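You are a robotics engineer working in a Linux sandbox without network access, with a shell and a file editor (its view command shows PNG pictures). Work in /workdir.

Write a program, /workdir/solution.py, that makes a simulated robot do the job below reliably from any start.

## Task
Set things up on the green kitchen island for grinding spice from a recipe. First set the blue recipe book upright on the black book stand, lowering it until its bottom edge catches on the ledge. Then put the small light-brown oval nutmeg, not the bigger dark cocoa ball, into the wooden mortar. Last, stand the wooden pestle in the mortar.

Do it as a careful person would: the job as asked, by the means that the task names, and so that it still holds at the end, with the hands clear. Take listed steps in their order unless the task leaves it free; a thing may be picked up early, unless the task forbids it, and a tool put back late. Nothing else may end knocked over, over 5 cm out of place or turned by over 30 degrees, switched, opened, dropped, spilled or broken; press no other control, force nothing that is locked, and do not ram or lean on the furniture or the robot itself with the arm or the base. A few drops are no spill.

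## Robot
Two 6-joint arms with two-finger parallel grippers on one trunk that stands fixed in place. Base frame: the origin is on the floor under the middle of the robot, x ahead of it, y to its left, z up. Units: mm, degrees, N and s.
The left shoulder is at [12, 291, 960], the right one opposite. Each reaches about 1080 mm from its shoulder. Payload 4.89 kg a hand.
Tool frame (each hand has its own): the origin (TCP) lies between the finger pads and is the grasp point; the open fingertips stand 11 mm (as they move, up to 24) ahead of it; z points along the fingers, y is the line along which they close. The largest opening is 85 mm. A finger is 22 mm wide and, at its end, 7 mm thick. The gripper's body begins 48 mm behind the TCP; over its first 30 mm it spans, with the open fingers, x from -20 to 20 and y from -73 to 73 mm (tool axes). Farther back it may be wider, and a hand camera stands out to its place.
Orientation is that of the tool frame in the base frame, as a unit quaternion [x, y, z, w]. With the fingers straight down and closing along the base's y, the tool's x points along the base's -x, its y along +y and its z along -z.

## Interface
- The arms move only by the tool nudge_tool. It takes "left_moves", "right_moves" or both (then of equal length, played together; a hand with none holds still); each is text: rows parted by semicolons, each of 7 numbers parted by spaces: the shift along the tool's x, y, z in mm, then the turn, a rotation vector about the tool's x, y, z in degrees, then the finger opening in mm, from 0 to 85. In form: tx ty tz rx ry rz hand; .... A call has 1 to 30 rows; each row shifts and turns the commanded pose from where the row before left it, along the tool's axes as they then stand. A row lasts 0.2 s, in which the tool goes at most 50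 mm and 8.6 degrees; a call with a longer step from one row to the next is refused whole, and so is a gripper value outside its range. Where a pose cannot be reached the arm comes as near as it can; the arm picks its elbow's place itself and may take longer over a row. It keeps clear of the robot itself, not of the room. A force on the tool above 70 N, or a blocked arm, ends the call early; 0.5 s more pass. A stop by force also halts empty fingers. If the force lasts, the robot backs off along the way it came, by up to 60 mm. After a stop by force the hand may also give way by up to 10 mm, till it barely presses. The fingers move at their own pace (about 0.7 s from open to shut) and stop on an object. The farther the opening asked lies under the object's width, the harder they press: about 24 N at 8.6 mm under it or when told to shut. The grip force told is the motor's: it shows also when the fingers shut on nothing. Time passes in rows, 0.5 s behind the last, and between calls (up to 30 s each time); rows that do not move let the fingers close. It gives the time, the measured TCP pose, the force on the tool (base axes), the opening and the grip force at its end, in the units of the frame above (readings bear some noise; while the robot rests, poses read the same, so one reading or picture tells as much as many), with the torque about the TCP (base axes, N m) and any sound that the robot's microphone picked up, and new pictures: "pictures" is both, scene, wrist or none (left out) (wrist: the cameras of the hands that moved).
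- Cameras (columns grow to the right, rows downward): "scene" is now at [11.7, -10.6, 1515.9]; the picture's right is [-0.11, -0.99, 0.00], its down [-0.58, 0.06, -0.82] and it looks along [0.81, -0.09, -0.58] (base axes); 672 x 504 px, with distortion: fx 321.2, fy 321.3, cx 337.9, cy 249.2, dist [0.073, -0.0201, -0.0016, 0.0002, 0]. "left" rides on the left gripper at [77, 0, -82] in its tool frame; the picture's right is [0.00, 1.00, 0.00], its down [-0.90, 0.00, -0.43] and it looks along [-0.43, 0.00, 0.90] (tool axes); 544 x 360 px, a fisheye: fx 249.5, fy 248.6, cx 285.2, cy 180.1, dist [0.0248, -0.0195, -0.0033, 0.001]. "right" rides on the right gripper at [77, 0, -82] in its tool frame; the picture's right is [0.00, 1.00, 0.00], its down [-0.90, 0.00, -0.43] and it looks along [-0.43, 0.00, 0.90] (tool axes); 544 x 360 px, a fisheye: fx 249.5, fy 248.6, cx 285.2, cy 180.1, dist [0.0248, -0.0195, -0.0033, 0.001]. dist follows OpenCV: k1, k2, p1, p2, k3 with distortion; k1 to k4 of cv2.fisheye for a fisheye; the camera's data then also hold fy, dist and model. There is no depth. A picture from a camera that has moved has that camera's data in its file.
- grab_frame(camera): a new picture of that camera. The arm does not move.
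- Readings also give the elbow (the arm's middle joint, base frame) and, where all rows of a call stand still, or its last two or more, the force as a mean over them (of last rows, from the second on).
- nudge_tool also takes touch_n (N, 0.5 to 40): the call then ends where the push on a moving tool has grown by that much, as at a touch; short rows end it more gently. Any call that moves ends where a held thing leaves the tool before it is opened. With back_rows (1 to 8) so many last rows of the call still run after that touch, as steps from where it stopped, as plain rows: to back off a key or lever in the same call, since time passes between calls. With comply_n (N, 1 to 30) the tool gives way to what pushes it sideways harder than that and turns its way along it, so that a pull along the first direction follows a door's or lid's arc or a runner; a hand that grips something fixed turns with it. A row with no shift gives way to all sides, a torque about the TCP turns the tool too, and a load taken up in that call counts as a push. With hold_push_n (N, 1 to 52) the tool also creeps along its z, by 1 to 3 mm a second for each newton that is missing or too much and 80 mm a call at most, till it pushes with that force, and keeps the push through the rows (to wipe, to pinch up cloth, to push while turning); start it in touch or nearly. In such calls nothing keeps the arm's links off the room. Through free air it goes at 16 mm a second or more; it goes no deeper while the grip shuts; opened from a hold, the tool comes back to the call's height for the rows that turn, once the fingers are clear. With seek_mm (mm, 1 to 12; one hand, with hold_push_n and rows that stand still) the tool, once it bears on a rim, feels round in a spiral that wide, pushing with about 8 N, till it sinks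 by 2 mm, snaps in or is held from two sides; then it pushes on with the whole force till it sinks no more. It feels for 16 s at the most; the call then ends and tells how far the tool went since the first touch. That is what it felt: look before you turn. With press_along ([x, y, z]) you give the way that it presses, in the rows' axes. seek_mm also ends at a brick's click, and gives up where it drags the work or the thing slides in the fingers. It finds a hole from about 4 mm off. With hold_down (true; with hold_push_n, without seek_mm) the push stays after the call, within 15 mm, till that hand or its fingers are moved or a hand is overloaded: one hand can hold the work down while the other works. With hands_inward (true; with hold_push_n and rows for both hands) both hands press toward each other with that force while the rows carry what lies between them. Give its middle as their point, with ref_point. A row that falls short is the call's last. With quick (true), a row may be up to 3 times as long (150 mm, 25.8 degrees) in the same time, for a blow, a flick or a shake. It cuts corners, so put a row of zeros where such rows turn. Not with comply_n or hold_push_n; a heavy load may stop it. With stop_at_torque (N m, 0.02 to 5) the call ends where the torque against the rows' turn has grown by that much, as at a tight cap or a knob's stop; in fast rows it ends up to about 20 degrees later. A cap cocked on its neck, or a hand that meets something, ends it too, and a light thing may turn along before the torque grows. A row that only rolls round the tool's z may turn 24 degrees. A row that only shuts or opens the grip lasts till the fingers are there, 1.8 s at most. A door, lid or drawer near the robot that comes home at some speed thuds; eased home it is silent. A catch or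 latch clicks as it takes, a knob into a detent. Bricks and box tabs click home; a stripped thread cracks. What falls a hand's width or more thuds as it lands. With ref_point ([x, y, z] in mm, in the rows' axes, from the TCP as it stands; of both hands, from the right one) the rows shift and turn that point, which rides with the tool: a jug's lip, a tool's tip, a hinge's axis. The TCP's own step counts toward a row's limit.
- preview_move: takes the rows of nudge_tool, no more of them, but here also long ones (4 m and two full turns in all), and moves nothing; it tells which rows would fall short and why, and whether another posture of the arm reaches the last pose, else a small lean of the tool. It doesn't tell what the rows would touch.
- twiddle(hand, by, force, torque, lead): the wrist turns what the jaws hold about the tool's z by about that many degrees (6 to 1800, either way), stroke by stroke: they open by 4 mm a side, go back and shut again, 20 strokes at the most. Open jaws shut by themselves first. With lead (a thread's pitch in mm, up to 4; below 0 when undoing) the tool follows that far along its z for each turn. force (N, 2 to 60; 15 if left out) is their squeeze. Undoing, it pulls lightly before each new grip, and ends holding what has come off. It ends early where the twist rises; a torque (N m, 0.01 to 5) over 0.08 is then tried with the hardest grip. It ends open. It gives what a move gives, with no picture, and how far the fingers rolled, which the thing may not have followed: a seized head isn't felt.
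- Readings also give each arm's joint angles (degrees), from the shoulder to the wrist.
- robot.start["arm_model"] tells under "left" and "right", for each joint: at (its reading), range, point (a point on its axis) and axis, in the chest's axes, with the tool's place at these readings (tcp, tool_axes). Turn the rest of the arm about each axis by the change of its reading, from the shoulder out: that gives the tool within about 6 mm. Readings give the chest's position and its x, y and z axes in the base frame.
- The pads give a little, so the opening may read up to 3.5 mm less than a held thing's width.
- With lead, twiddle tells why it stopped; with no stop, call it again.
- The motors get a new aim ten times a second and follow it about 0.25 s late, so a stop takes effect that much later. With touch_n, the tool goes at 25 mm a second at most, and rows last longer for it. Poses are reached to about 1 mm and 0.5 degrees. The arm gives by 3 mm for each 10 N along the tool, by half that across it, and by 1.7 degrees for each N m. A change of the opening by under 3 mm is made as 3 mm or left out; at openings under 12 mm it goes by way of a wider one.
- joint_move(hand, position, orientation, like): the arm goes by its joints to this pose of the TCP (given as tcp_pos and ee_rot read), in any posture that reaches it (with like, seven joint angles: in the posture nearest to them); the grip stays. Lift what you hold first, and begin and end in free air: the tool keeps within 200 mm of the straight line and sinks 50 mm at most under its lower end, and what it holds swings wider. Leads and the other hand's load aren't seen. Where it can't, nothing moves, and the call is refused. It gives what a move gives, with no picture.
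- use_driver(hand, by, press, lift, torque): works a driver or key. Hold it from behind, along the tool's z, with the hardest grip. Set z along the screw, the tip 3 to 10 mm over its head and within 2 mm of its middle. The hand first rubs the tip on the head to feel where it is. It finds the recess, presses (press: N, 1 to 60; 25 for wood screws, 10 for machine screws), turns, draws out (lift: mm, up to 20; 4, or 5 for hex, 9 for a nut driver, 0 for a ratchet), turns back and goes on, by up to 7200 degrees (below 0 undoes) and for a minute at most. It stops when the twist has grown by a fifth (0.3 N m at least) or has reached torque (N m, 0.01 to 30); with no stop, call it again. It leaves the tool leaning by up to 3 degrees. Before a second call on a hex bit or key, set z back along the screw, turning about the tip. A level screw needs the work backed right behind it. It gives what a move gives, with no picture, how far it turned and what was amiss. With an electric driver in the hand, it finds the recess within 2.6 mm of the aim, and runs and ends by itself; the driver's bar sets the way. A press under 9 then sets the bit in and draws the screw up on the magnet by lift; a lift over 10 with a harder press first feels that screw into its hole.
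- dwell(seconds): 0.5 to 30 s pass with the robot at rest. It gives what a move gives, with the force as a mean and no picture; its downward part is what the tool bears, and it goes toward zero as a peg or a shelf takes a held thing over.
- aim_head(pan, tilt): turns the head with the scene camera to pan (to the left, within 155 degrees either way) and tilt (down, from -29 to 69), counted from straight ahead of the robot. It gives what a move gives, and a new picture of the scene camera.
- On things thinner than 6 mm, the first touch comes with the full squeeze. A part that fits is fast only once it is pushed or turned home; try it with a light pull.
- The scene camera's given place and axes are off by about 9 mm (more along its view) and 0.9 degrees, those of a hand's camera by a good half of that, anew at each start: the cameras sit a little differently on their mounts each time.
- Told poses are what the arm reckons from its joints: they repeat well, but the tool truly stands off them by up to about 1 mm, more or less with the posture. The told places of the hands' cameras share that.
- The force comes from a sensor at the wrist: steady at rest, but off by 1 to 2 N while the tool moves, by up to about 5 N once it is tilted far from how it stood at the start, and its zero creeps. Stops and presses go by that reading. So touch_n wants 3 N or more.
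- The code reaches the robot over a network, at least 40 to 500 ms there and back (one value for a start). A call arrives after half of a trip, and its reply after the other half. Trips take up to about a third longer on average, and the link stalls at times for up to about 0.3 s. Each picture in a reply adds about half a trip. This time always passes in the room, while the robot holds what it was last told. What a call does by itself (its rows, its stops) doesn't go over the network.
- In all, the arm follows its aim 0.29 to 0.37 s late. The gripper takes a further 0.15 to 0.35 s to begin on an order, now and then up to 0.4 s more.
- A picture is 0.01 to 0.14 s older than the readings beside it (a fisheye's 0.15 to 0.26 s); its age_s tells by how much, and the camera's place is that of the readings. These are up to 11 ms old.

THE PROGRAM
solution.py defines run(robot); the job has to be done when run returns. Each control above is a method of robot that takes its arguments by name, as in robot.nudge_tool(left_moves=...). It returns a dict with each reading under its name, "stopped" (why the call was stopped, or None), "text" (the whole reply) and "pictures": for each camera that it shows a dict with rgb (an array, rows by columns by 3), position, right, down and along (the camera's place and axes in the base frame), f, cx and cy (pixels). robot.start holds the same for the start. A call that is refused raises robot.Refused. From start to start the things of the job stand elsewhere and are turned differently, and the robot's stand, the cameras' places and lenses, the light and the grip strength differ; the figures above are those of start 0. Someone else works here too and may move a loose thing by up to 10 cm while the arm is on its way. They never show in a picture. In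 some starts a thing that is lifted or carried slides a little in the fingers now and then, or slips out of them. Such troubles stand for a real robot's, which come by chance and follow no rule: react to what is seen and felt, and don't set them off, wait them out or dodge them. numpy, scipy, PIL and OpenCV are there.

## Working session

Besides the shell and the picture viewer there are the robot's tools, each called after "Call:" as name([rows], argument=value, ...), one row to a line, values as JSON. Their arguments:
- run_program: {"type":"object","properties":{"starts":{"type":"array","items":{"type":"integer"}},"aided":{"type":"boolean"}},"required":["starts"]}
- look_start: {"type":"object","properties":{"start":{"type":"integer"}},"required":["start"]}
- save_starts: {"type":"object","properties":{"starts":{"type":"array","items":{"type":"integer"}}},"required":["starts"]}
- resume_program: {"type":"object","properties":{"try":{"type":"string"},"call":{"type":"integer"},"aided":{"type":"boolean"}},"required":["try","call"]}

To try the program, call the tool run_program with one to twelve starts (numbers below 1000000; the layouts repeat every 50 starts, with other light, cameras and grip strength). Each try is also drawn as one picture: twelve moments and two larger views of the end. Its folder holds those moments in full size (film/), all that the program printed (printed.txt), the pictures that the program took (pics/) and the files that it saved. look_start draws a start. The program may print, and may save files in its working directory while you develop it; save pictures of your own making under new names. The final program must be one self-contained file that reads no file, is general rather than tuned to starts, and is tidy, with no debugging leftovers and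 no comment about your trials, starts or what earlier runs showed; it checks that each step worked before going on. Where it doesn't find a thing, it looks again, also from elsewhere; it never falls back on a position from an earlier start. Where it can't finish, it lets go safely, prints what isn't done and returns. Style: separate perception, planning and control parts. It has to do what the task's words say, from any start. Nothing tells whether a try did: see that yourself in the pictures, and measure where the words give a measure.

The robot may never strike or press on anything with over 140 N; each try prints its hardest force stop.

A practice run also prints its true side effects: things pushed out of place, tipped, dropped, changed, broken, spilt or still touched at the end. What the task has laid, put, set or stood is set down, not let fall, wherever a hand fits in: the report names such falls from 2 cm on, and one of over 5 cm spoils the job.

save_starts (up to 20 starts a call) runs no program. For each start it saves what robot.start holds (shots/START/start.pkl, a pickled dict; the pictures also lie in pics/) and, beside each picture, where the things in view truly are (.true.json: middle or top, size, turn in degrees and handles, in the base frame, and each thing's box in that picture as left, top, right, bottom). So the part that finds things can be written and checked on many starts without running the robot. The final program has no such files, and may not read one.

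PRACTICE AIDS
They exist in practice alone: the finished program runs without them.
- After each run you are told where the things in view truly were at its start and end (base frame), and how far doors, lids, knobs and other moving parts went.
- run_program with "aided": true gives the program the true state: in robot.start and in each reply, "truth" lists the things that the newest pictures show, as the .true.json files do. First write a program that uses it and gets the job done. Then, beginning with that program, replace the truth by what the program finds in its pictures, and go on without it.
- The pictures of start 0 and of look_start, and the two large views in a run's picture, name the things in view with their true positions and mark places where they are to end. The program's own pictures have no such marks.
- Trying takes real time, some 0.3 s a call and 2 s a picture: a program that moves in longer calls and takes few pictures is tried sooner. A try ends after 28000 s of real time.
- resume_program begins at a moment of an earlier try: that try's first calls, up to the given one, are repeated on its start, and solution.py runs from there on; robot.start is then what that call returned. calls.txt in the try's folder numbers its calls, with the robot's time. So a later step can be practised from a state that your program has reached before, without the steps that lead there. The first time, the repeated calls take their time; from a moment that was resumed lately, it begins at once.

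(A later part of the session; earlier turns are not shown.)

```bash
cd /workdir; wc -l src/*.py; cat dev/build.sh; cat src/00_head.py src/10_geometry.py src/20_robot.py
```

```text
    8 src/00_head.py
  127 src/10_geometry.py
  110 src/20_robot.py
  159 src/30_shapes.py
  115 src/40_views.py
  168 src/50_fit.py
  249 src/60_world.py
  136 src/70_errands.py
  302 src/80_planner.py
  385 src/90_control.py
 1759 total
#!/bin/bash
# build.sh [dev]
cd /workdir
python - "$1" <<'PY'
import glob,sys
s='\n\n'.join(open(f).read().strip('\n')+'\n' for f in sorted(glob.glob('src/[0-9]*.py')))
s=s.replace('"""\n\n\nimport contextlib','"""\n\nimport contextlib')
if sys.argv[1]=='dev': s+=open('dev/tail.py').read()
open('solution.py','w').write(s)
PY
python -c "import solution" && wc -l solution.py
"""Sets the kitchen island up for grinding spice.

The recipe book goes on its stand, then the nutmeg into the mortar, and last the pestle is stood in the mortar.

Perception fits models of the things to the edges in the hand cameras' pictures, and carves the free room out
of the same pictures. Planning chooses grasps, placements, viewpoints and routes in that room. Control carries
them out, looks again before each grasp and each release, and checks each step before it begins the next.
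"""
import contextlib
import itertools
import math
from dataclasses import dataclass
from functools import cache, cached_property

import cv2
import numpy as np
from scipy import ndimage
from scipy.spatial import ConvexHull
from scipy.spatial.distance import cdist
from scipy.spatial.transform import Rotation


class Trouble(Exception):
    """A step did not work out."""


class NoWay(Trouble):
    """No grasp, placement or route was found."""


class WrongGrasp(NoWay):
    """The held thing cannot be set down the way it is held."""


# =============================================================================
# Geometry (mm and degrees; a pose is a 4 x 4 matrix, or a stack of them)
# =============================================================================

X, Y, Z = np.eye(3)
TABLE = 940.0


def norm(v):
    return np.linalg.norm(v, axis=-1)


def unit(v):
    v = np.asarray(v, float)
    return v / np.maximum(norm(v), 1e-9)[..., None]


def dot(a, b):
    return np.sum(a * b, axis=-1)


def angle(a, b):
    return np.degrees(np.arccos(np.clip(dot(unit(a), unit(b)), -1, 1)))


def heading(degrees):
    return np.array([math.cos(math.radians(degrees)), math.sin(math.radians(degrees)), 0.0])


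def pose(axes=np.eye(3), at=(0, 0, 0)):
    axes, at = np.asarray(axes, float), np.asarray(at, float)
    result = np.zeros(np.broadcast_shapes(axes.shape[:-2], at.shape[:-1]) + (4, 4))
    result[..., :3, :3], result[..., :3, 3], result[..., 3, 3] = axes, at, 1
    return result


def shift(*offset):
    return pose(at=np.hstack(offset))


def turn(axis, degrees, about=(0, 0, 0)):
    axes = Rotation.from_rotvec(unit(axis) * degrees, degrees=True).as_matrix()
    return pose(axes, np.asarray(about, float) - axes @ about)


def frame(z, x, at=(0, 0, 0)):
    """The pose with this z axis whose x axis lies nearest to the given one."""
    z = unit(z)
    x = unit(x - dot(x, z)[..., None] * z)
    return pose(np.stack(np.broadcast_arrays(x, np.cross(z, x), z), axis=-1), at)


def inverse(placed):
    return np.linalg.inv(placed)


def apply(placed, points):
    """Points of a frame, in the frame's parent."""
    points = np.asarray(points, float)
    origin = placed[..., :3, 3] if points.ndim == 1 else placed[..., None, :3, 3]
    return points @ np.swapaxes(placed[..., :3, :3], -1, -2) + origin


def twist(six):
    """The pose for a shift and a rotation vector."""
    return pose(Rotation.from_rotvec(six[3:], degrees=True).as_matrix(), six[:3])


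def difference(a, b):
    """The shift and rotation vector that lead from pose a to pose b, in a's axes."""
    step = inverse(a) @ b
    return np.r_[step[:3, 3], Rotation.from_matrix(step[:3, :3]).as_rotvec(degrees=True)]


def close(a, b):
    six = difference(a, b)
    return norm(six[:3]) < 8 and norm(six[3:]) < 4


def line(a, b, step):
    """Poses on the straight way from a (left out) to b, at most step mm apart."""
    six = difference(a, b)
    count = max(1, math.ceil(max(norm(six[:3]), 6 * norm(six[3:])) / step))
    return np.array([a @ twist(six * i / count) for i in range(1, count + 1)])


def lattice(*axes):
    return np.stack(np.meshgrid(*axes, indexing='ij'), axis=-1).astype(float)


def balls(centres, radius):
    """Rows of x, y, z and radius."""
    centres = np.asarray(centres, float).reshape(-1, 3)
    return np.c_[centres, np.broadcast_to(radius, len(centres))]


def carried(placed, spheres):
    centres = apply(placed, spheres[:, :3])
    return np.concatenate([centres, np.broadcast_to(spheres[:, 3:], centres[..., :1].shape)], -1)


# =============================================================================
# Model of the robot
# =============================================================================

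CAMERA = frame([-0.4322, 0, 0.9018], Y, [77, 0, -82])
OPEN = 85.0
PALM = np.vstack([balls([(0, y, -68) for y in (-17, 0, 17)], 21), balls([(0, 0, z) for z in (-100, -125, -150)], 39),
                  balls([(82, 0, -102), (50, 0, -112)], 25), balls([(-44, 0, z) for z in (-88, -100, -112)], 15)])
FOOTPRINT = np.vstack([PALM, balls([(0, 0, z) for z in (14, -4, -22, -42)], (14, 14, 17, 20))])
MAST = balls([(-30, 0, z) for z in range(900, 1600, 70)], 90)


def fingertip(gap):
    """How far the fingertips stand ahead of the TCP at this opening."""
    return math.sqrt(57.5 ** 2 - (gap / 2 - 5.5) ** 2) - 33


def gripper_balls(gap):
    """Fingers, palm and camera in the tool frame."""
    half, tip = gap / 2, fingertip(gap)
    swing = math.atan2(37, 44) - math.asin((half - 5.5) / 57.5)
    inner, outer = np.array([half + 7.7, tip - 44.5]), np.array([half + 25.7, tip - 51])
    knuckle = np.array([30.6, -83.5]) + turn(Z, math.degrees(swing))[:2, :2] @ [31.5, -4.1]

    def link(a, b, count, across, radius):
        return balls([(x, *p) for p in np.linspace(a, b, count) for x in across], radius)

    finger = np.vstack([
        link((half + 3.5, tip - 3.5), (half + 3.5, tip - 34), 5, (-7.5, 0, 7.5), 3.8),
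        link((half + 6, tip - 30), inner, 2, (-6, 6), 6),
        link(inner, outer, 3, (-7, 7), 7),
        link(outer, knuckle, 5, (-5, 5), 7.5),
        link(inner, (13.2, -77.5), 5, (-12, 12), 7.5),
        link(knuckle, (30.6, -83.5), 3, (-5, 5), 9)])
    return np.vstack([PALM, finger, finger * [1, -1, 1, 1]])


class Arm:
    """Kinematics of one arm; a posture holds the angles of its six moving joints.

    The links are covered by OWN balls, of which the hand can meet the first UPPER.
    LEVERS tell about how many mm a degree of each joint sweeps.
    """

    LOW = np.array([-165, -90, 7, -60, 14, -172])
    HIGH = np.array([165, 105, 158, 265, 166, 172])
    LINKS = ((1, 2, 8, 55), (2, 3, 3, 64), (3, 4, 10, 44), (4, 5, 4, 46), (5, 6, 3, 46), (6, 7, 3, 42))
    UPPER, OWN = 25, 34
    LEVERS = np.array([12, 12, 9, 5, 5, 3])

    def __init__(self, side):
        self.side = side
        self.base = np.array([60.0, 420.0 * side, 960.0])

    def _chain(self, postures):
        pan, lift, elbow, pitch, yaw, roll = np.moveaxis(np.radians(postures), -1, 0)[..., None]
        ahead = X * np.cos(pan) - Y * self.side * np.sin(pan)
        inward = -self.side * np.cross(Z, ahead)
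        slope = lift + elbow - pitch
        out = ahead * np.cos(slope) - Z * np.sin(slope)
        z = inward * np.cos(yaw) - (ahead * np.sin(slope) + Z * np.cos(slope)) * np.sin(yaw)
        x = -out * np.cos(roll) + self.side * np.cross(z, out) * np.sin(roll)
        steps = [self.base + 0 * z, 138 * inward, 425 * (ahead * np.sin(lift) + Z * np.cos(lift)),
                 -131 * inward, 392 * (ahead * np.sin(lift + elbow) + Z * np.cos(lift + elbow)),
                 127 * inward, 100 * out, 70 * z, 172 * z]
        joints = np.cumsum(steps, axis=0)
        return joints, frame(z, x, joints[-1])

    def travel(self, a, b):
        return norm((a - b) * self.LEVERS)

    def tool(self, postures):
        return self._chain(postures)[1]

    def balls(self, postures, hand):
        """The links, followed by the balls that ride on the tool."""
        joints, tool = self._chain(postures)
        centres = [np.linspace(joints[a], joints[b], count, axis=-2) for a, b, count, _ in self.LINKS]
        centres += [(joints[b] + 20 * unit(joints[b] - joints[a]))[..., None, :] for a, b in ((5, 4), (4, 5), (7, 6))]
        radii = np.concatenate([[radius] * count for _, _, count, radius in self.LINKS] + [[46] * 3])
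        centres = np.concatenate(centres, axis=-2)
        links = np.concatenate([centres, np.broadcast_to(radii[:, None], centres[..., :1].shape)], -1)
        return np.concatenate([links, carried(tool, hand)], axis=-2)

    def solve(self, tools):
        """Postures for tool poses; NaN where a pose is out of reach."""
        x, z = tools[..., :3, 0], tools[..., :3, 2]
        wrist = tools[..., :3, 3] - 242 * z - self.base
        with np.errstate(invalid='ignore'):
            bearing = np.arctan2(wrist[..., 1], wrist[..., 0]) + self.side * np.arcsin(134 / norm(wrist[..., :2]))
            ahead = X * np.cos(bearing)[..., None] + Y * np.sin(bearing)[..., None]
            yaw = np.arccos(np.clip(-self.side * dot(z, np.cross(Z, ahead)), -1, 1))
            slope = np.arctan2(-dot(z, ahead), -z[..., 2])
            out = ahead * np.cos(slope)[..., None] - Z * np.sin(slope)[..., None]
            far, high = dot(wrist - 100 * out, ahead), (wrist - 100 * out)[..., 2]
            elbow = np.arccos((far ** 2 + high ** 2 - 425 ** 2 - 392 ** 2) / (2 * 425 * 392))
            lift = np.arctan2(far, high) - np.arctan2(392 * np.sin(elbow), 425 + 392 * np.cos(elbow))
            roll = np.arctan2(self.side * dot(z, np.cross(out, x)), -dot(out, x))
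            pitch = (lift + elbow - slope + 1.3) % (2 * math.pi) - 1.3
        postures = np.degrees(np.stack([-self.side * bearing, lift, elbow, pitch, yaw, roll], axis=-1))
        inside = np.all((postures >= self.LOW) & (postures <= self.HIGH), axis=-1)
        return np.where(inside[..., None], postures, np.nan)


def looking(eye, target, up):
    """The tool pose whose camera looks from eye at target, with this side up in the picture."""
    along = unit(np.asarray(target, float) - eye)
    return frame(along, np.cross(along, up), eye) @ inverse(CAMERA)
```

```bash
cd /workdir; cat src/30_shapes.py src/40_views.py src/50_fit.py
```

```text
# =============================================================================
# Models of the things
# =============================================================================

class Solid:
    """A convex piece of one colour, with points spread along its edges."""

    def __init__(self, corners, colour):
        hull = ConvexHull(corners)
        self.colour = colour
        self.planes = np.unique(hull.equations.round(5), axis=0)
        samples = []
        for face, neighbours in enumerate(hull.neighbors):
            for k, other in enumerate(neighbours):
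                one, two = hull.equations[[face, other], :3]
                if other > face and one @ two < 0.9999:
                    a, b = corners[np.delete(hull.simplices[face], k)]
                    count = max(1, round(norm(b - a) / 8))
                    samples += [(a + (b - a) * (i + 0.5) / count, unit(b - a), one, two) for i in range(count)]
        self.samples = np.array(samples)

    def beyond(self, point):
        return np.max(self.planes[:, :3] @ point + self.planes[:, 3])

    def depth(self, eye, rays):
        """How far along each ray from the eye the piece begins."""
        closing = rays @ self.planes[:, :3].T + 1e-12
        crossing = -(self.planes[:, :3] @ eye + self.planes[:, 3]) / closing
        enter = np.where(closing < 0, crossing, -np.inf).max(axis=1)
        leave = np.where(closing > 0, crossing, np.inf).min(axis=1)
        return np.where((enter < leave) & (leave > 0), enter, np.inf)


class Shape:
    """Convex pieces that give a thing's outline; subclasses add distances and a cover of balls."""

    def __init__(self, solids, low, high):
        self.solids = solids
        self.colours = np.array([solid.colour for solid in solids] + [''])
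        self.samples = np.vstack([solid.samples for solid in solids])
        self.owners = np.concatenate([[solid.colour] * len(solid.samples) for solid in solids])
        self.middle, self.radius = (low + high) / 2, norm(high - low) / 2

    @cached_property
    def marks(self):
        """Points in the thing and just outside it, each with a colour that speaks for or against it."""
        random = np.random.default_rng(0)
        inner, outer = [], []
        for solid in (solid for solid in self.solids if solid.colour != 'paper'):
            points, _, one, two = np.moveaxis(solid.samples, 1, 0)
            deeper = points + (points.mean(axis=0) - points) * random.uniform(0.1, 0.6, (len(points), 1))
            inner += [(point, solid.colour) for point in deeper]
            outer += [(point, solid.colour) for point in points + 16 * unit(one + two)
                      if min(other.beyond(point) for other in self.solids) > 9]
        inner, outer = ([group[i] for i in random.permutation(len(group))[:50]] for group in (inner, outer))
        return [(point, colour, weight / len(group))
                for group, own, bare in ((inner, 1, -0.3), (outer, -0.5, 0.5)) for point, colour in group
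                for colour, weight in ((colour, own), ('table', bare))]

    def colour_along(self, eye, points):
        depths = np.array([solid.depth(eye, points - eye) for solid in self.solids])
        return self.colours[np.where(np.isfinite(depths).any(axis=0), depths.argmin(axis=0), -1)]

    def outline(self, eye, width):
        """Edge points that part two colours as seen from the eye, their outward ways and inner colours."""
        points, along, one, two = np.moveaxis(self.samples, 1, 0)
        rays = points - eye
        rim = dot(rays, one) * dot(rays, two) < 0
        points, colours = points[rim], self.owners[rim]
        outward = unit(np.cross(along[rim], rays[rim]))
        outward *= np.sign(dot(outward, (one + two)[rim]))[:, None]
        aside = outward * width * norm(rays[rim])[:, None]
        inner, outer = np.split(self.colour_along(eye, np.vstack([points - aside, points + aside / 4])), 2)
        keep = (inner == colours) & (outer != colours)
        return points[keep], outward[keep], colours[keep]


class Boxes(Shape):
    """A thing made of boxes, each given as (colour, low corner, high corner, pose)."""

    def __init__(self, *boxes, cover=None):
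        self.boxes = [(inverse(placed @ shift(np.add(low, high) / 2)), np.subtract(high, low) / 2)
                      for _, low, high, placed in boxes]
        corners = [apply(placed, list(itertools.product(*zip(low, high)))) for _, low, high, placed in boxes]
        super().__init__([Solid(points, box[0]) for points, box in zip(corners, boxes)],
                         np.min(corners, axis=(0, 1)), np.max(corners, axis=(0, 1)))
        self.cover = cover

    def distance(self, points):
        beyond = np.array([abs(apply(back, points)) - half for back, half in self.boxes])
        return (norm(np.maximum(beyond, 0)) + np.minimum(beyond.max(axis=-1), 0)).min(axis=0)


class Turned(Shape):
    """A thing that is round about its z axis; profiles are lists of (z, radius)."""

    MARGIN = 100

    def __init__(self, colour, outside, hollow=(), facets=24, seen=None):
        circle = np.array([heading(360 * i / facets) for i in range(facets)])
        rings = [circle * radius + Z * z for z, radius in seen or outside]
        self.outside = np.array(outside, float)
        widest = self.outside[:, 1].max()
        super().__init__([Solid(np.vstack(pair), colour) for pair in zip(rings, rings[1:])],
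                         np.array([-widest, -widest, outside[0][0]]), np.array([widest, widest, outside[-1][0]]))
        stations = np.linspace(outside[1][0], outside[-2][0], 12)
        self.cover = balls(stations[:, None] * Z, np.interp(stations, *self.outside.T))
        self.first = outside[0][0] - self.MARGIN
        size = np.ptp(np.vstack([self.outside, (0, 0)]), axis=0).astype(int) + 2 * self.MARGIN
        z, radius = np.indices(size) + np.array([self.first, 0])[:, None, None]
        solid = radius <= np.interp(z, *self.outside.T, left=-1, right=-1)
        if hollow:
            solid &= radius > np.interp(z, *np.transpose(hollow), left=-1)
        self.field = ndimage.distance_transform_edt(~solid) - ndimage.distance_transform_edt(solid) + solid

    def distance(self, points):
        index = np.stack([points[..., 2] - self.first, norm(points[..., :2])])
        return ndimage.map_coordinates(self.field, index, order=1, mode='nearest')


BOOK_HALF = np.array([80.0, 8.0, 115.0])
BOOK = Boxes(('blue', (-80, -8, -115), (80, -7.6, 69), pose()),
             ('band', (-80, -8, 69), (80, -7.6, 115), pose()),
             ('paper', (-80, -7.6, -115), (80, 8, 115), pose()),
             cover=balls(lattice(np.linspace(-73, 73, 7), [0], np.linspace(-108, 108, 10)), 8))

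LEDGE_TOP, LIP_FACE = 8.0, -55.0
STAND = Boxes(('black', (-90, -60, 0), (90, 60, LEDGE_TOP), pose()),
              ('black', (-90, -60, 0), (90, LIP_FACE, 24), pose()),
              ('black', (-85, 0, 0), (85, 4, 202), shift(0, -12.2, LEDGE_TOP) @ turn(X, -18)))

MORTAR_FLOOR, MORTAR_RIM = 35.0, 105.0
MORTAR = Turned('wood', [(0, 59), (8, 61), (18, 60), (28, 46), (36, 46), (48, 59), (62, 66), (78, 71), (MORTAR_RIM, 72)],
                hollow=[(32, 38), (48, 47), (70, 56), (MORTAR_RIM, 59)])

PESTLE = Turned('wood', [(-100, 14), (-90, 22), (-48, 20), (3, 13.6), (68, 12.6), (91, 17), (100, 8)], facets=12)

NUTMEG = Turned('tan', [(-14.5, 2), (-12, 6), (-7, 9), (0, 10.3), (7, 9), (12, 6), (14.5, 2)], facets=12)

# The pot is known by its dark opening; a collar stands for its handles, whichever way they point.
POT = Turned('black', [(0, 110), (20, 126), (121, 128), (122, 176), (150, 176), (151, 130), (160, 130)],
             hollow=[(4, 105), (20, 120), (160, 121)], facets=48, seen=[(159, 124.5), (160, 125)])


def on_ledge(lean, skew=0, aside=0, inset=0):
    """The book's pose in the stand's frame, with its bottom edge on the ledge, so far behind the lip."""
    inset += BOOK_HALF[0] * math.sin(math.radians(abs(skew))) + 2 * BOOK_HALF[1] * math.cos(math.radians(lean))
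    return (shift(aside, LIP_FACE + inset, LEDGE_TOP) @ turn(Z, skew) @ turn(X, -lean)
            @ shift(0, -BOOK_HALF[1], BOOK_HALF[2]))


def on_floor(bearing, radius, tilt=0, spin=0):
    """The nutmeg's pose in the mortar's frame, lying off the floor's middle."""
    return turn(Z, bearing) @ shift(radius, 0, MORTAR_FLOOR + 16) @ turn(Y, -tilt) @ turn(Z, spin) @ frame(X, Z)


def on_foot(bearing, radius, lean=0):
    """The pestle's pose in the mortar's frame, standing off the floor's middle and leaning outward."""
    return turn(Z, bearing) @ shift(radius, 0, MORTAR_FLOOR) @ turn(Y, lean) @ shift(0, 0, 100 + lean / 5)
# =============================================================================
# Perception: pictures
# =============================================================================

def ramp(value, zero, one):
    return np.clip((value - zero) / (one - zero), 0, 1)


def pick(image, pixels):
    """Interpolated values of an image at pixels; zero outside it."""
    flat = pixels.reshape(-1, 2).astype(np.float32)
    rows = np.pad(flat, ((0, -len(flat) % 256 + 256), (0, 0))).reshape(-1, 256, 2)
    values = cv2.remap(image, rows, None, cv2.INTER_LINEAR).reshape((-1,) + image.shape[2:])
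    return values[:len(flat)].reshape(pixels.shape[:-1] + image.shape[2:])


class Camera:
    """What belongs to one camera: its lens, the error of its mount and the table's colour in it."""

    def __init__(self, picture):
        self.fisheye = picture['model'] == 'fisheye'
        self.focal = np.array([picture['f'], picture['fy']])
        self.centre = np.array([picture['cx'], picture['cy']])
        self.distortion = np.array(picture['dist'])
        self.correction = pose()
        self.table_colour = None

    def project(self, points):
        k, depth = self.distortion, points[..., 2]
        if self.fisheye:
            radius = norm(points[..., :2]) + 1e-9
            slant = np.minimum(np.arctan2(radius, depth), 1.5)
            bent = slant * np.polyval([*k[3::-1], 1], slant ** 2)
            return points[..., :2] * (bent / radius)[..., None] * self.focal + self.centre
        x, y = np.clip(np.moveaxis(points[..., :2], -1, 0) / np.maximum(depth, 1e-3), -1.5, 1.5)
        r2 = x * x + y * y
        gain = 1 + r2 * (k[0] + r2 * (k[1] + r2 * k[4]))
        bent = [x * gain + 2 * k[2] * x * y + k[3] * (r2 + 2 * x * x),
                y * gain + 2 * k[3] * x * y + k[2] * (r2 + 2 * y * y)]
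        return np.stack(bent, axis=-1) * self.focal + self.centre


class View:
    """One picture, with the robot's body as it stood when the picture was taken."""

    def __init__(self, picture, camera, body):
        self.camera, self.body = camera, body
        self.rgb = picture['rgb'].astype(np.float32)
        self.told = frame(picture['along'], np.array(picture['right'], float), picture['position'])
        self.smooth = cv2.GaussianBlur(np.sqrt(self.rgb), (0, 0), 0.7)
        logs = np.log(cv2.GaussianBlur(self.rgb, (0, 0), 0.9) + 8)
        self.tints = np.dstack([logs[..., 0] - logs[..., 1], logs[..., 2] - logs[..., 1], logs[..., 1]])
        self.inside = np.zeros(self.rgb.shape[:2], np.float32)
        self.inside[3:-3, 3:-3] = 1
        if camera.fisheye:
            self.inside *= norm(lattice(*map(range, self.inside.shape)) - camera.centre[::-1]) < 262

    @property
    def placed(self):
        return self.told @ self.camera.correction

    @property
    def eye(self):
        return self.placed[:3, 3]

    def project(self, points):
        return self.camera.project(apply(inverse(self.placed), points))

    @cached_property
    def colours(self):
        """For each pixel, from 0 to 1, how well it shows each colour."""
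        red, blue, light = np.moveaxis(self.tints - self.camera.table_colour, -1, 0)
        shade = ramp(light, -0.3, -1.3)
        table = ramp(np.hypot(red - 0.03 * shade, blue - 0.05 * shade), 0.12, 0.07) * ramp(light, -1.6, -1.2)
        wood = ramp(red, 0.17, 0.33) * ramp(blue, 0.4, 0.25) * ramp(blue, -0.6, -0.4)
        dull = ramp(red, 0.48, 0.33) * ramp(blue, 0.55, 0.4)
        grey = dull * (1 - table) * ramp(blue, -0.1, 0)
        return {'table': table,
                'wood': wood,
                'tan': wood * ramp(blue, 0.12, 0.04) * ramp(blue, -0.35, -0.2) * np.interp(light, (-1.3, -0.5), (0.35, 1)),
                'blue': ramp(blue - red, 0.3, 0.5),
                'band': ramp(blue, -0.08, -0.17) * ramp(red, 0.3, 0.2),
                'paper': grey * ramp(light, -0.9, 0.1),
                'black': dull * (1 - 0.6 * table) * ramp(light, -0.1, -0.7)}

    @cached_property
    def nearness(self):
        """For each pixel, one over the distance to the robot's own body; zero where that is not in view."""
        near = np.zeros_like(self.inside)
        circle = np.array([heading(a) for a in range(0, 360, 45)])
        for *centre, radius in sorted(carried(inverse(self.placed), self.body), key=lambda ball: ball[3] - norm(ball[:3])):
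            if centre[2] > radius:
                ring = apply(frame(centre, X + Y, centre), circle * (radius + 2))
                cv2.fillConvexPoly(near, self.camera.project(ring).round().astype(np.int32), 1 / (norm(centre) - radius))
        return near

    @cached_property
    def uncovered(self):
        return self.inside * (self.nearness == 0)

    def shows(self, points):
        """Which of the points lie in the picture and are not behind the robot's body."""
        pixels = self.project(points)
        return (pick(self.inside, pixels) > 0.99) & (pick(self.nearness, pixels) * (norm(points - self.eye) + 10) < 1)


def learn_table_colour(views):
    spots = lattice(range(450, 1000, 15), range(-500, 500, 15), [TABLE]).reshape(-1, 3)
    tints = np.vstack([pick(view.tints, view.project(spots)) for view in views])
    green = (tints[:, 0] < 0.1) & (tints[:, 1] < -0.1) & (tints[:, 2] > 3.3)
    if green.sum() < 100:
        raise Trouble('the green table top is not in view')
    views[0].camera.table_colour = np.median(tints[green], axis=0)


# =============================================================================
# Perception: fitting models to pictures
# =============================================================================

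REACHES = (16, 12, 8, 4, 2.5, 2.5)
NEAREST = 30.0


@dataclass
class Sighting:
    """A fitted pose, the share of its visible outline that the pictures bear out, and that outline's size."""
    placed: np.ndarray
    support: float
    seen: int

    @property
    def rating(self):
        return self.support * self.seen / (self.seen + 20)


def trace(view, points, outward, inner, reach, finest=0.9):
    """Looks for the edge next to each outline point.

    inner(pixels) tells how well pixels show the inner colour. Gives the normals of the planes through
    the eye and each edge, scaled to pixels, the edges' offsets and how clear they are. A pixel
    counts as no smaller than finest mm, as the models are no truer than that.
    """
    scale = np.maximum(norm(points - view.eye) / view.camera.focal[0], finest)
    offsets = np.arange(-reach - 3.5, reach + 3.6, 0.5)
    pixels = view.project(points[:, None] + outward[:, None] * (scale[:, None] * offsets)[..., None])
    colour = pick(view.smooth, pixels)
    step = (colour[:, 4:] - colour[:, :-4])[:, 4:-4]
    strength = np.sqrt(dot(step, step) + 6 * (step[..., 0] - step[..., 1]) ** 2)
    match = ndimage.uniform_filter1d(inner(pixels), 5, axis=1)
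    contrast = (match[:, :-8] - match[:, 8:])[:, 2:-2]
    offsets = offsets[6:-6]
    merit = strength * np.clip(contrast, 0.05, 0.5) * (1 - 0.4 * (offsets / reach) ** 2)
    rows, best = np.arange(len(points)), merit.argmax(axis=1).clip(1, len(offsets) - 2)
    before, peak, after = (strength[rows, best + i] for i in (-1, 0, 1))
    found = offsets[best] + 0.25 * np.clip((after - before) / np.maximum(2 * peak - before - after, 1e-3), -2, 2)
    clear = ramp(peak, 0.4, 1.2) * (0.2 + 0.8 * ramp(contrast[rows, best], 0, 0.4)) * (abs(found) < reach)
    rays = unit(points + outward * (scale * found)[:, None] - view.eye)
    return (outward - rays * dot(outward, rays)[:, None]) / scale[:, None], found, clear


def solve_pose(guess, spread, measure, reaches):
    """The pose that best lays an outline on its edges, within the given spread about the guess.

    measure(pose, reach) gives the outline points and what trace() gives for them.
    """
    six, spread = np.zeros(6), np.maximum(spread, 1e-3)
    for reach in reaches:
        placed = guess @ twist(six)
        points, normals, found, clear = measure(placed, reach)
        if len(points) < 6:
            return Sighting(guess, 0.0, len(points))
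        normals = normals @ placed[:3, :3]
        slopes = np.c_[normals, np.radians(np.cross(apply(inverse(placed), points), normals))]
        change = np.zeros(6)
        for tolerance in np.geomspace(reach, 0.25 * reach, 5):
            weights = clear / (1 + ((found - slopes @ change) / tolerance) ** 2) / 4
            change = np.linalg.solve(slopes.T * weights @ slopes + np.diag(spread ** -2),
                                     slopes.T * weights @ found - six / spread ** 2)
        six += change
    support = np.mean(clear * ramp(abs(found - slopes @ change), 2, 1))
    return Sighting(guess @ twist(six), float(support), len(points))


def hidden(points, eyes, things, way=1):
    """Which of the points one of the things hides from each eye; with way -1, which have one behind them."""
    rays = (eyes[..., None, :] - points)[..., None, :]
    steps = np.arange(10, min(norm(rays).max(initial=0), 600) + 1, 7)
    sight = points[:, None] + way * unit(rays) * np.minimum(steps, norm(rays))[..., None]
    result = np.zeros(rays.shape[:-2], bool)
    for thing in things:
        result |= thing.distance(sight, 4).min(axis=-1, initial=4) < 3
    return result


def visible_outline(shape, placed, view, others):
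    """The outline points that are not too near, not hidden and not lost against a thing of the same colour."""
    points, outward, colours = shape.outline(apply(inverse(placed), view.eye), 2 / view.camera.focal[0])
    points, outward = apply(placed, points), outward @ placed[:3, :3].T
    keep = view.shows(points) & (norm(points - view.eye) > NEAREST)
    keep[keep] = ~hidden(points[keep], view.eye, others)
    alike = [other for other in others if other.shape.colours[0] == shape.colours[0]]
    keep[keep] = ~hidden(points[keep], view.eye, alike, -1)
    return points[keep], outward[keep], colours[keep]


def colour_match(view, colours, pixels):
    match = np.zeros(pixels.shape[:-1])
    for name in set(colours):
        match[colours == name] = pick(view.colours[name], pixels[colours == name])
    return match


def align(shape, guess, spread, views, others, reaches, axes):
    """Refines a guessed pose on the edges in the pictures; spread counts along and about the given axes."""
    offset = inverse(axes) @ guess

    def measure(placed, reach):
        parts = []
        for view in views:
            points, outward, colours = visible_outline(shape, placed @ offset, view, others)
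            parts.append((points, *trace(view, points, outward, lambda at: colour_match(view, colours, at), reach)))
        return [np.concatenate(column) for column in zip(*parts)]

    sighting = solve_pose(axes, spread, measure, reaches)
    sighting.placed = sighting.placed @ offset
    return sighting


def speckled_side(mortar, view, others):
    """Points from the middle of the mortar's floor to where peppercorns lie; the longer, the surer."""
    spots = lattice(range(-44, 45), range(-44, 45), [MORTAR_FLOOR + 2])[:, :, 0]
    points, floor = apply(mortar.placed, spots), norm(spots[..., :2]) < 33
    shown = floor & view.shows(points)
    shown[shown] = ~hidden(points[shown], view.eye, [mortar, *others])
    if shown.sum() < 0.6 * floor.sum():
        return np.zeros(3)
    pits = cv2.morphologyEx(pick(view.tints, view.project(points))[..., 2], cv2.MORPH_BLACKHAT,
                            cv2.getStructuringElement(cv2.MORPH_ELLIPSE, (9, 9)))[shown]
    pits = np.minimum(pits / (pits.mean() + 1e-3), 3)
    return (pits - pits.mean()) @ spots[shown] / floor.sum() * (300 / norm(view.eye - mortar.centre)) ** 4


MOUNT_SPREAD = np.array([16, 16, 32, 0.9, 0.9, 0.9])
FINGER_EDGES = (
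    ((10.77, 47.67, 6.54), (10.77, 44.42, 6.54), 4), ((8.77, 42.92, 10.53), (-8.77, 42.92, 10.53), 8),
    ((-10.77, 42.52, 5), (-10.77, 42.52, -24), 12), ((10.77, 49.17, -2), (10.77, 49.17, 6), 4),
    ((12.05, 70.53, -66), (12.05, 72.99, -47), 12), ((16.94, 27.86, -52), (16.94, 19.3, -62), 10),
    ((16.94, 33.16, -64), (16.94, 39.11, -57), 5), ((7.59, 68, -35), (7.59, 63, -33.72), 3),
    ((9.98, 15, -49.46), (9.98, 9, -49.46), 5))


def calibrate(views, tool):
    """Finds how a hand camera truly sits, from the edges of its open fingers in the mean of its pictures.

    tool is the hand's pose in the last of the views.
    """
    camera, mount = views[-1].camera, inverse(tool) @ views[-1].told
    camera.correction = pose()
    mean = View({'rgb': np.mean([view.rgb for view in views], axis=0), 'position': (0, 0, 0), 'along': Z, 'right': X},
                camera, None)
    points, outward = [], []
    for (a, b, count), side in itertools.product(FINGER_EDGES, (1, -1)):
        a, b = apply(inverse(mount), np.array([a, b]) * [1, side, 1])
        points += [a + (b - a) * (i + 0.5) / count for i in range(count)]
        outward += [side * unit(np.cross(a, b))] * count
    points, outward = np.array(points), np.array(outward)
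    dark = ramp(mean.tints[..., 2], np.median(mean.tints[..., 2]), 3.0)

    def merits(shifts):
        inner, outer = (camera.project((points + outward * aside)[::2] + shifts[:, None]) for aside in (-0.9, 0.9))
        contrast = np.clip(pick(dark, inner) - pick(dark, outer), -0.1, 0.25) * (pick(dark, inner) > 0.2)
        return np.sum(pick(mean.inside, inner) * pick(mean.inside, outer) * (contrast - 0.05), axis=1)

    def measure(placed, reach):
        at = apply(placed, points)
        keep = pick(mean.inside, camera.project(at)) > 0.99
        return at[keep], *trace(mean, at[keep], outward[keep], lambda pixels: 3 * pick(dark, pixels), reach, 0)

    trials = lattice(range(-15, 16), range(-15, 16), range(-26, 27, 2)).reshape(31, -1, 3)
    guess = shift(trials.reshape(-1, 3)[np.argmax([merits(row) for row in trials])])
    camera.correction = inverse(solve_pose(guess, MOUNT_SPREAD, measure, (4, 3, 2, 2)).placed)
```

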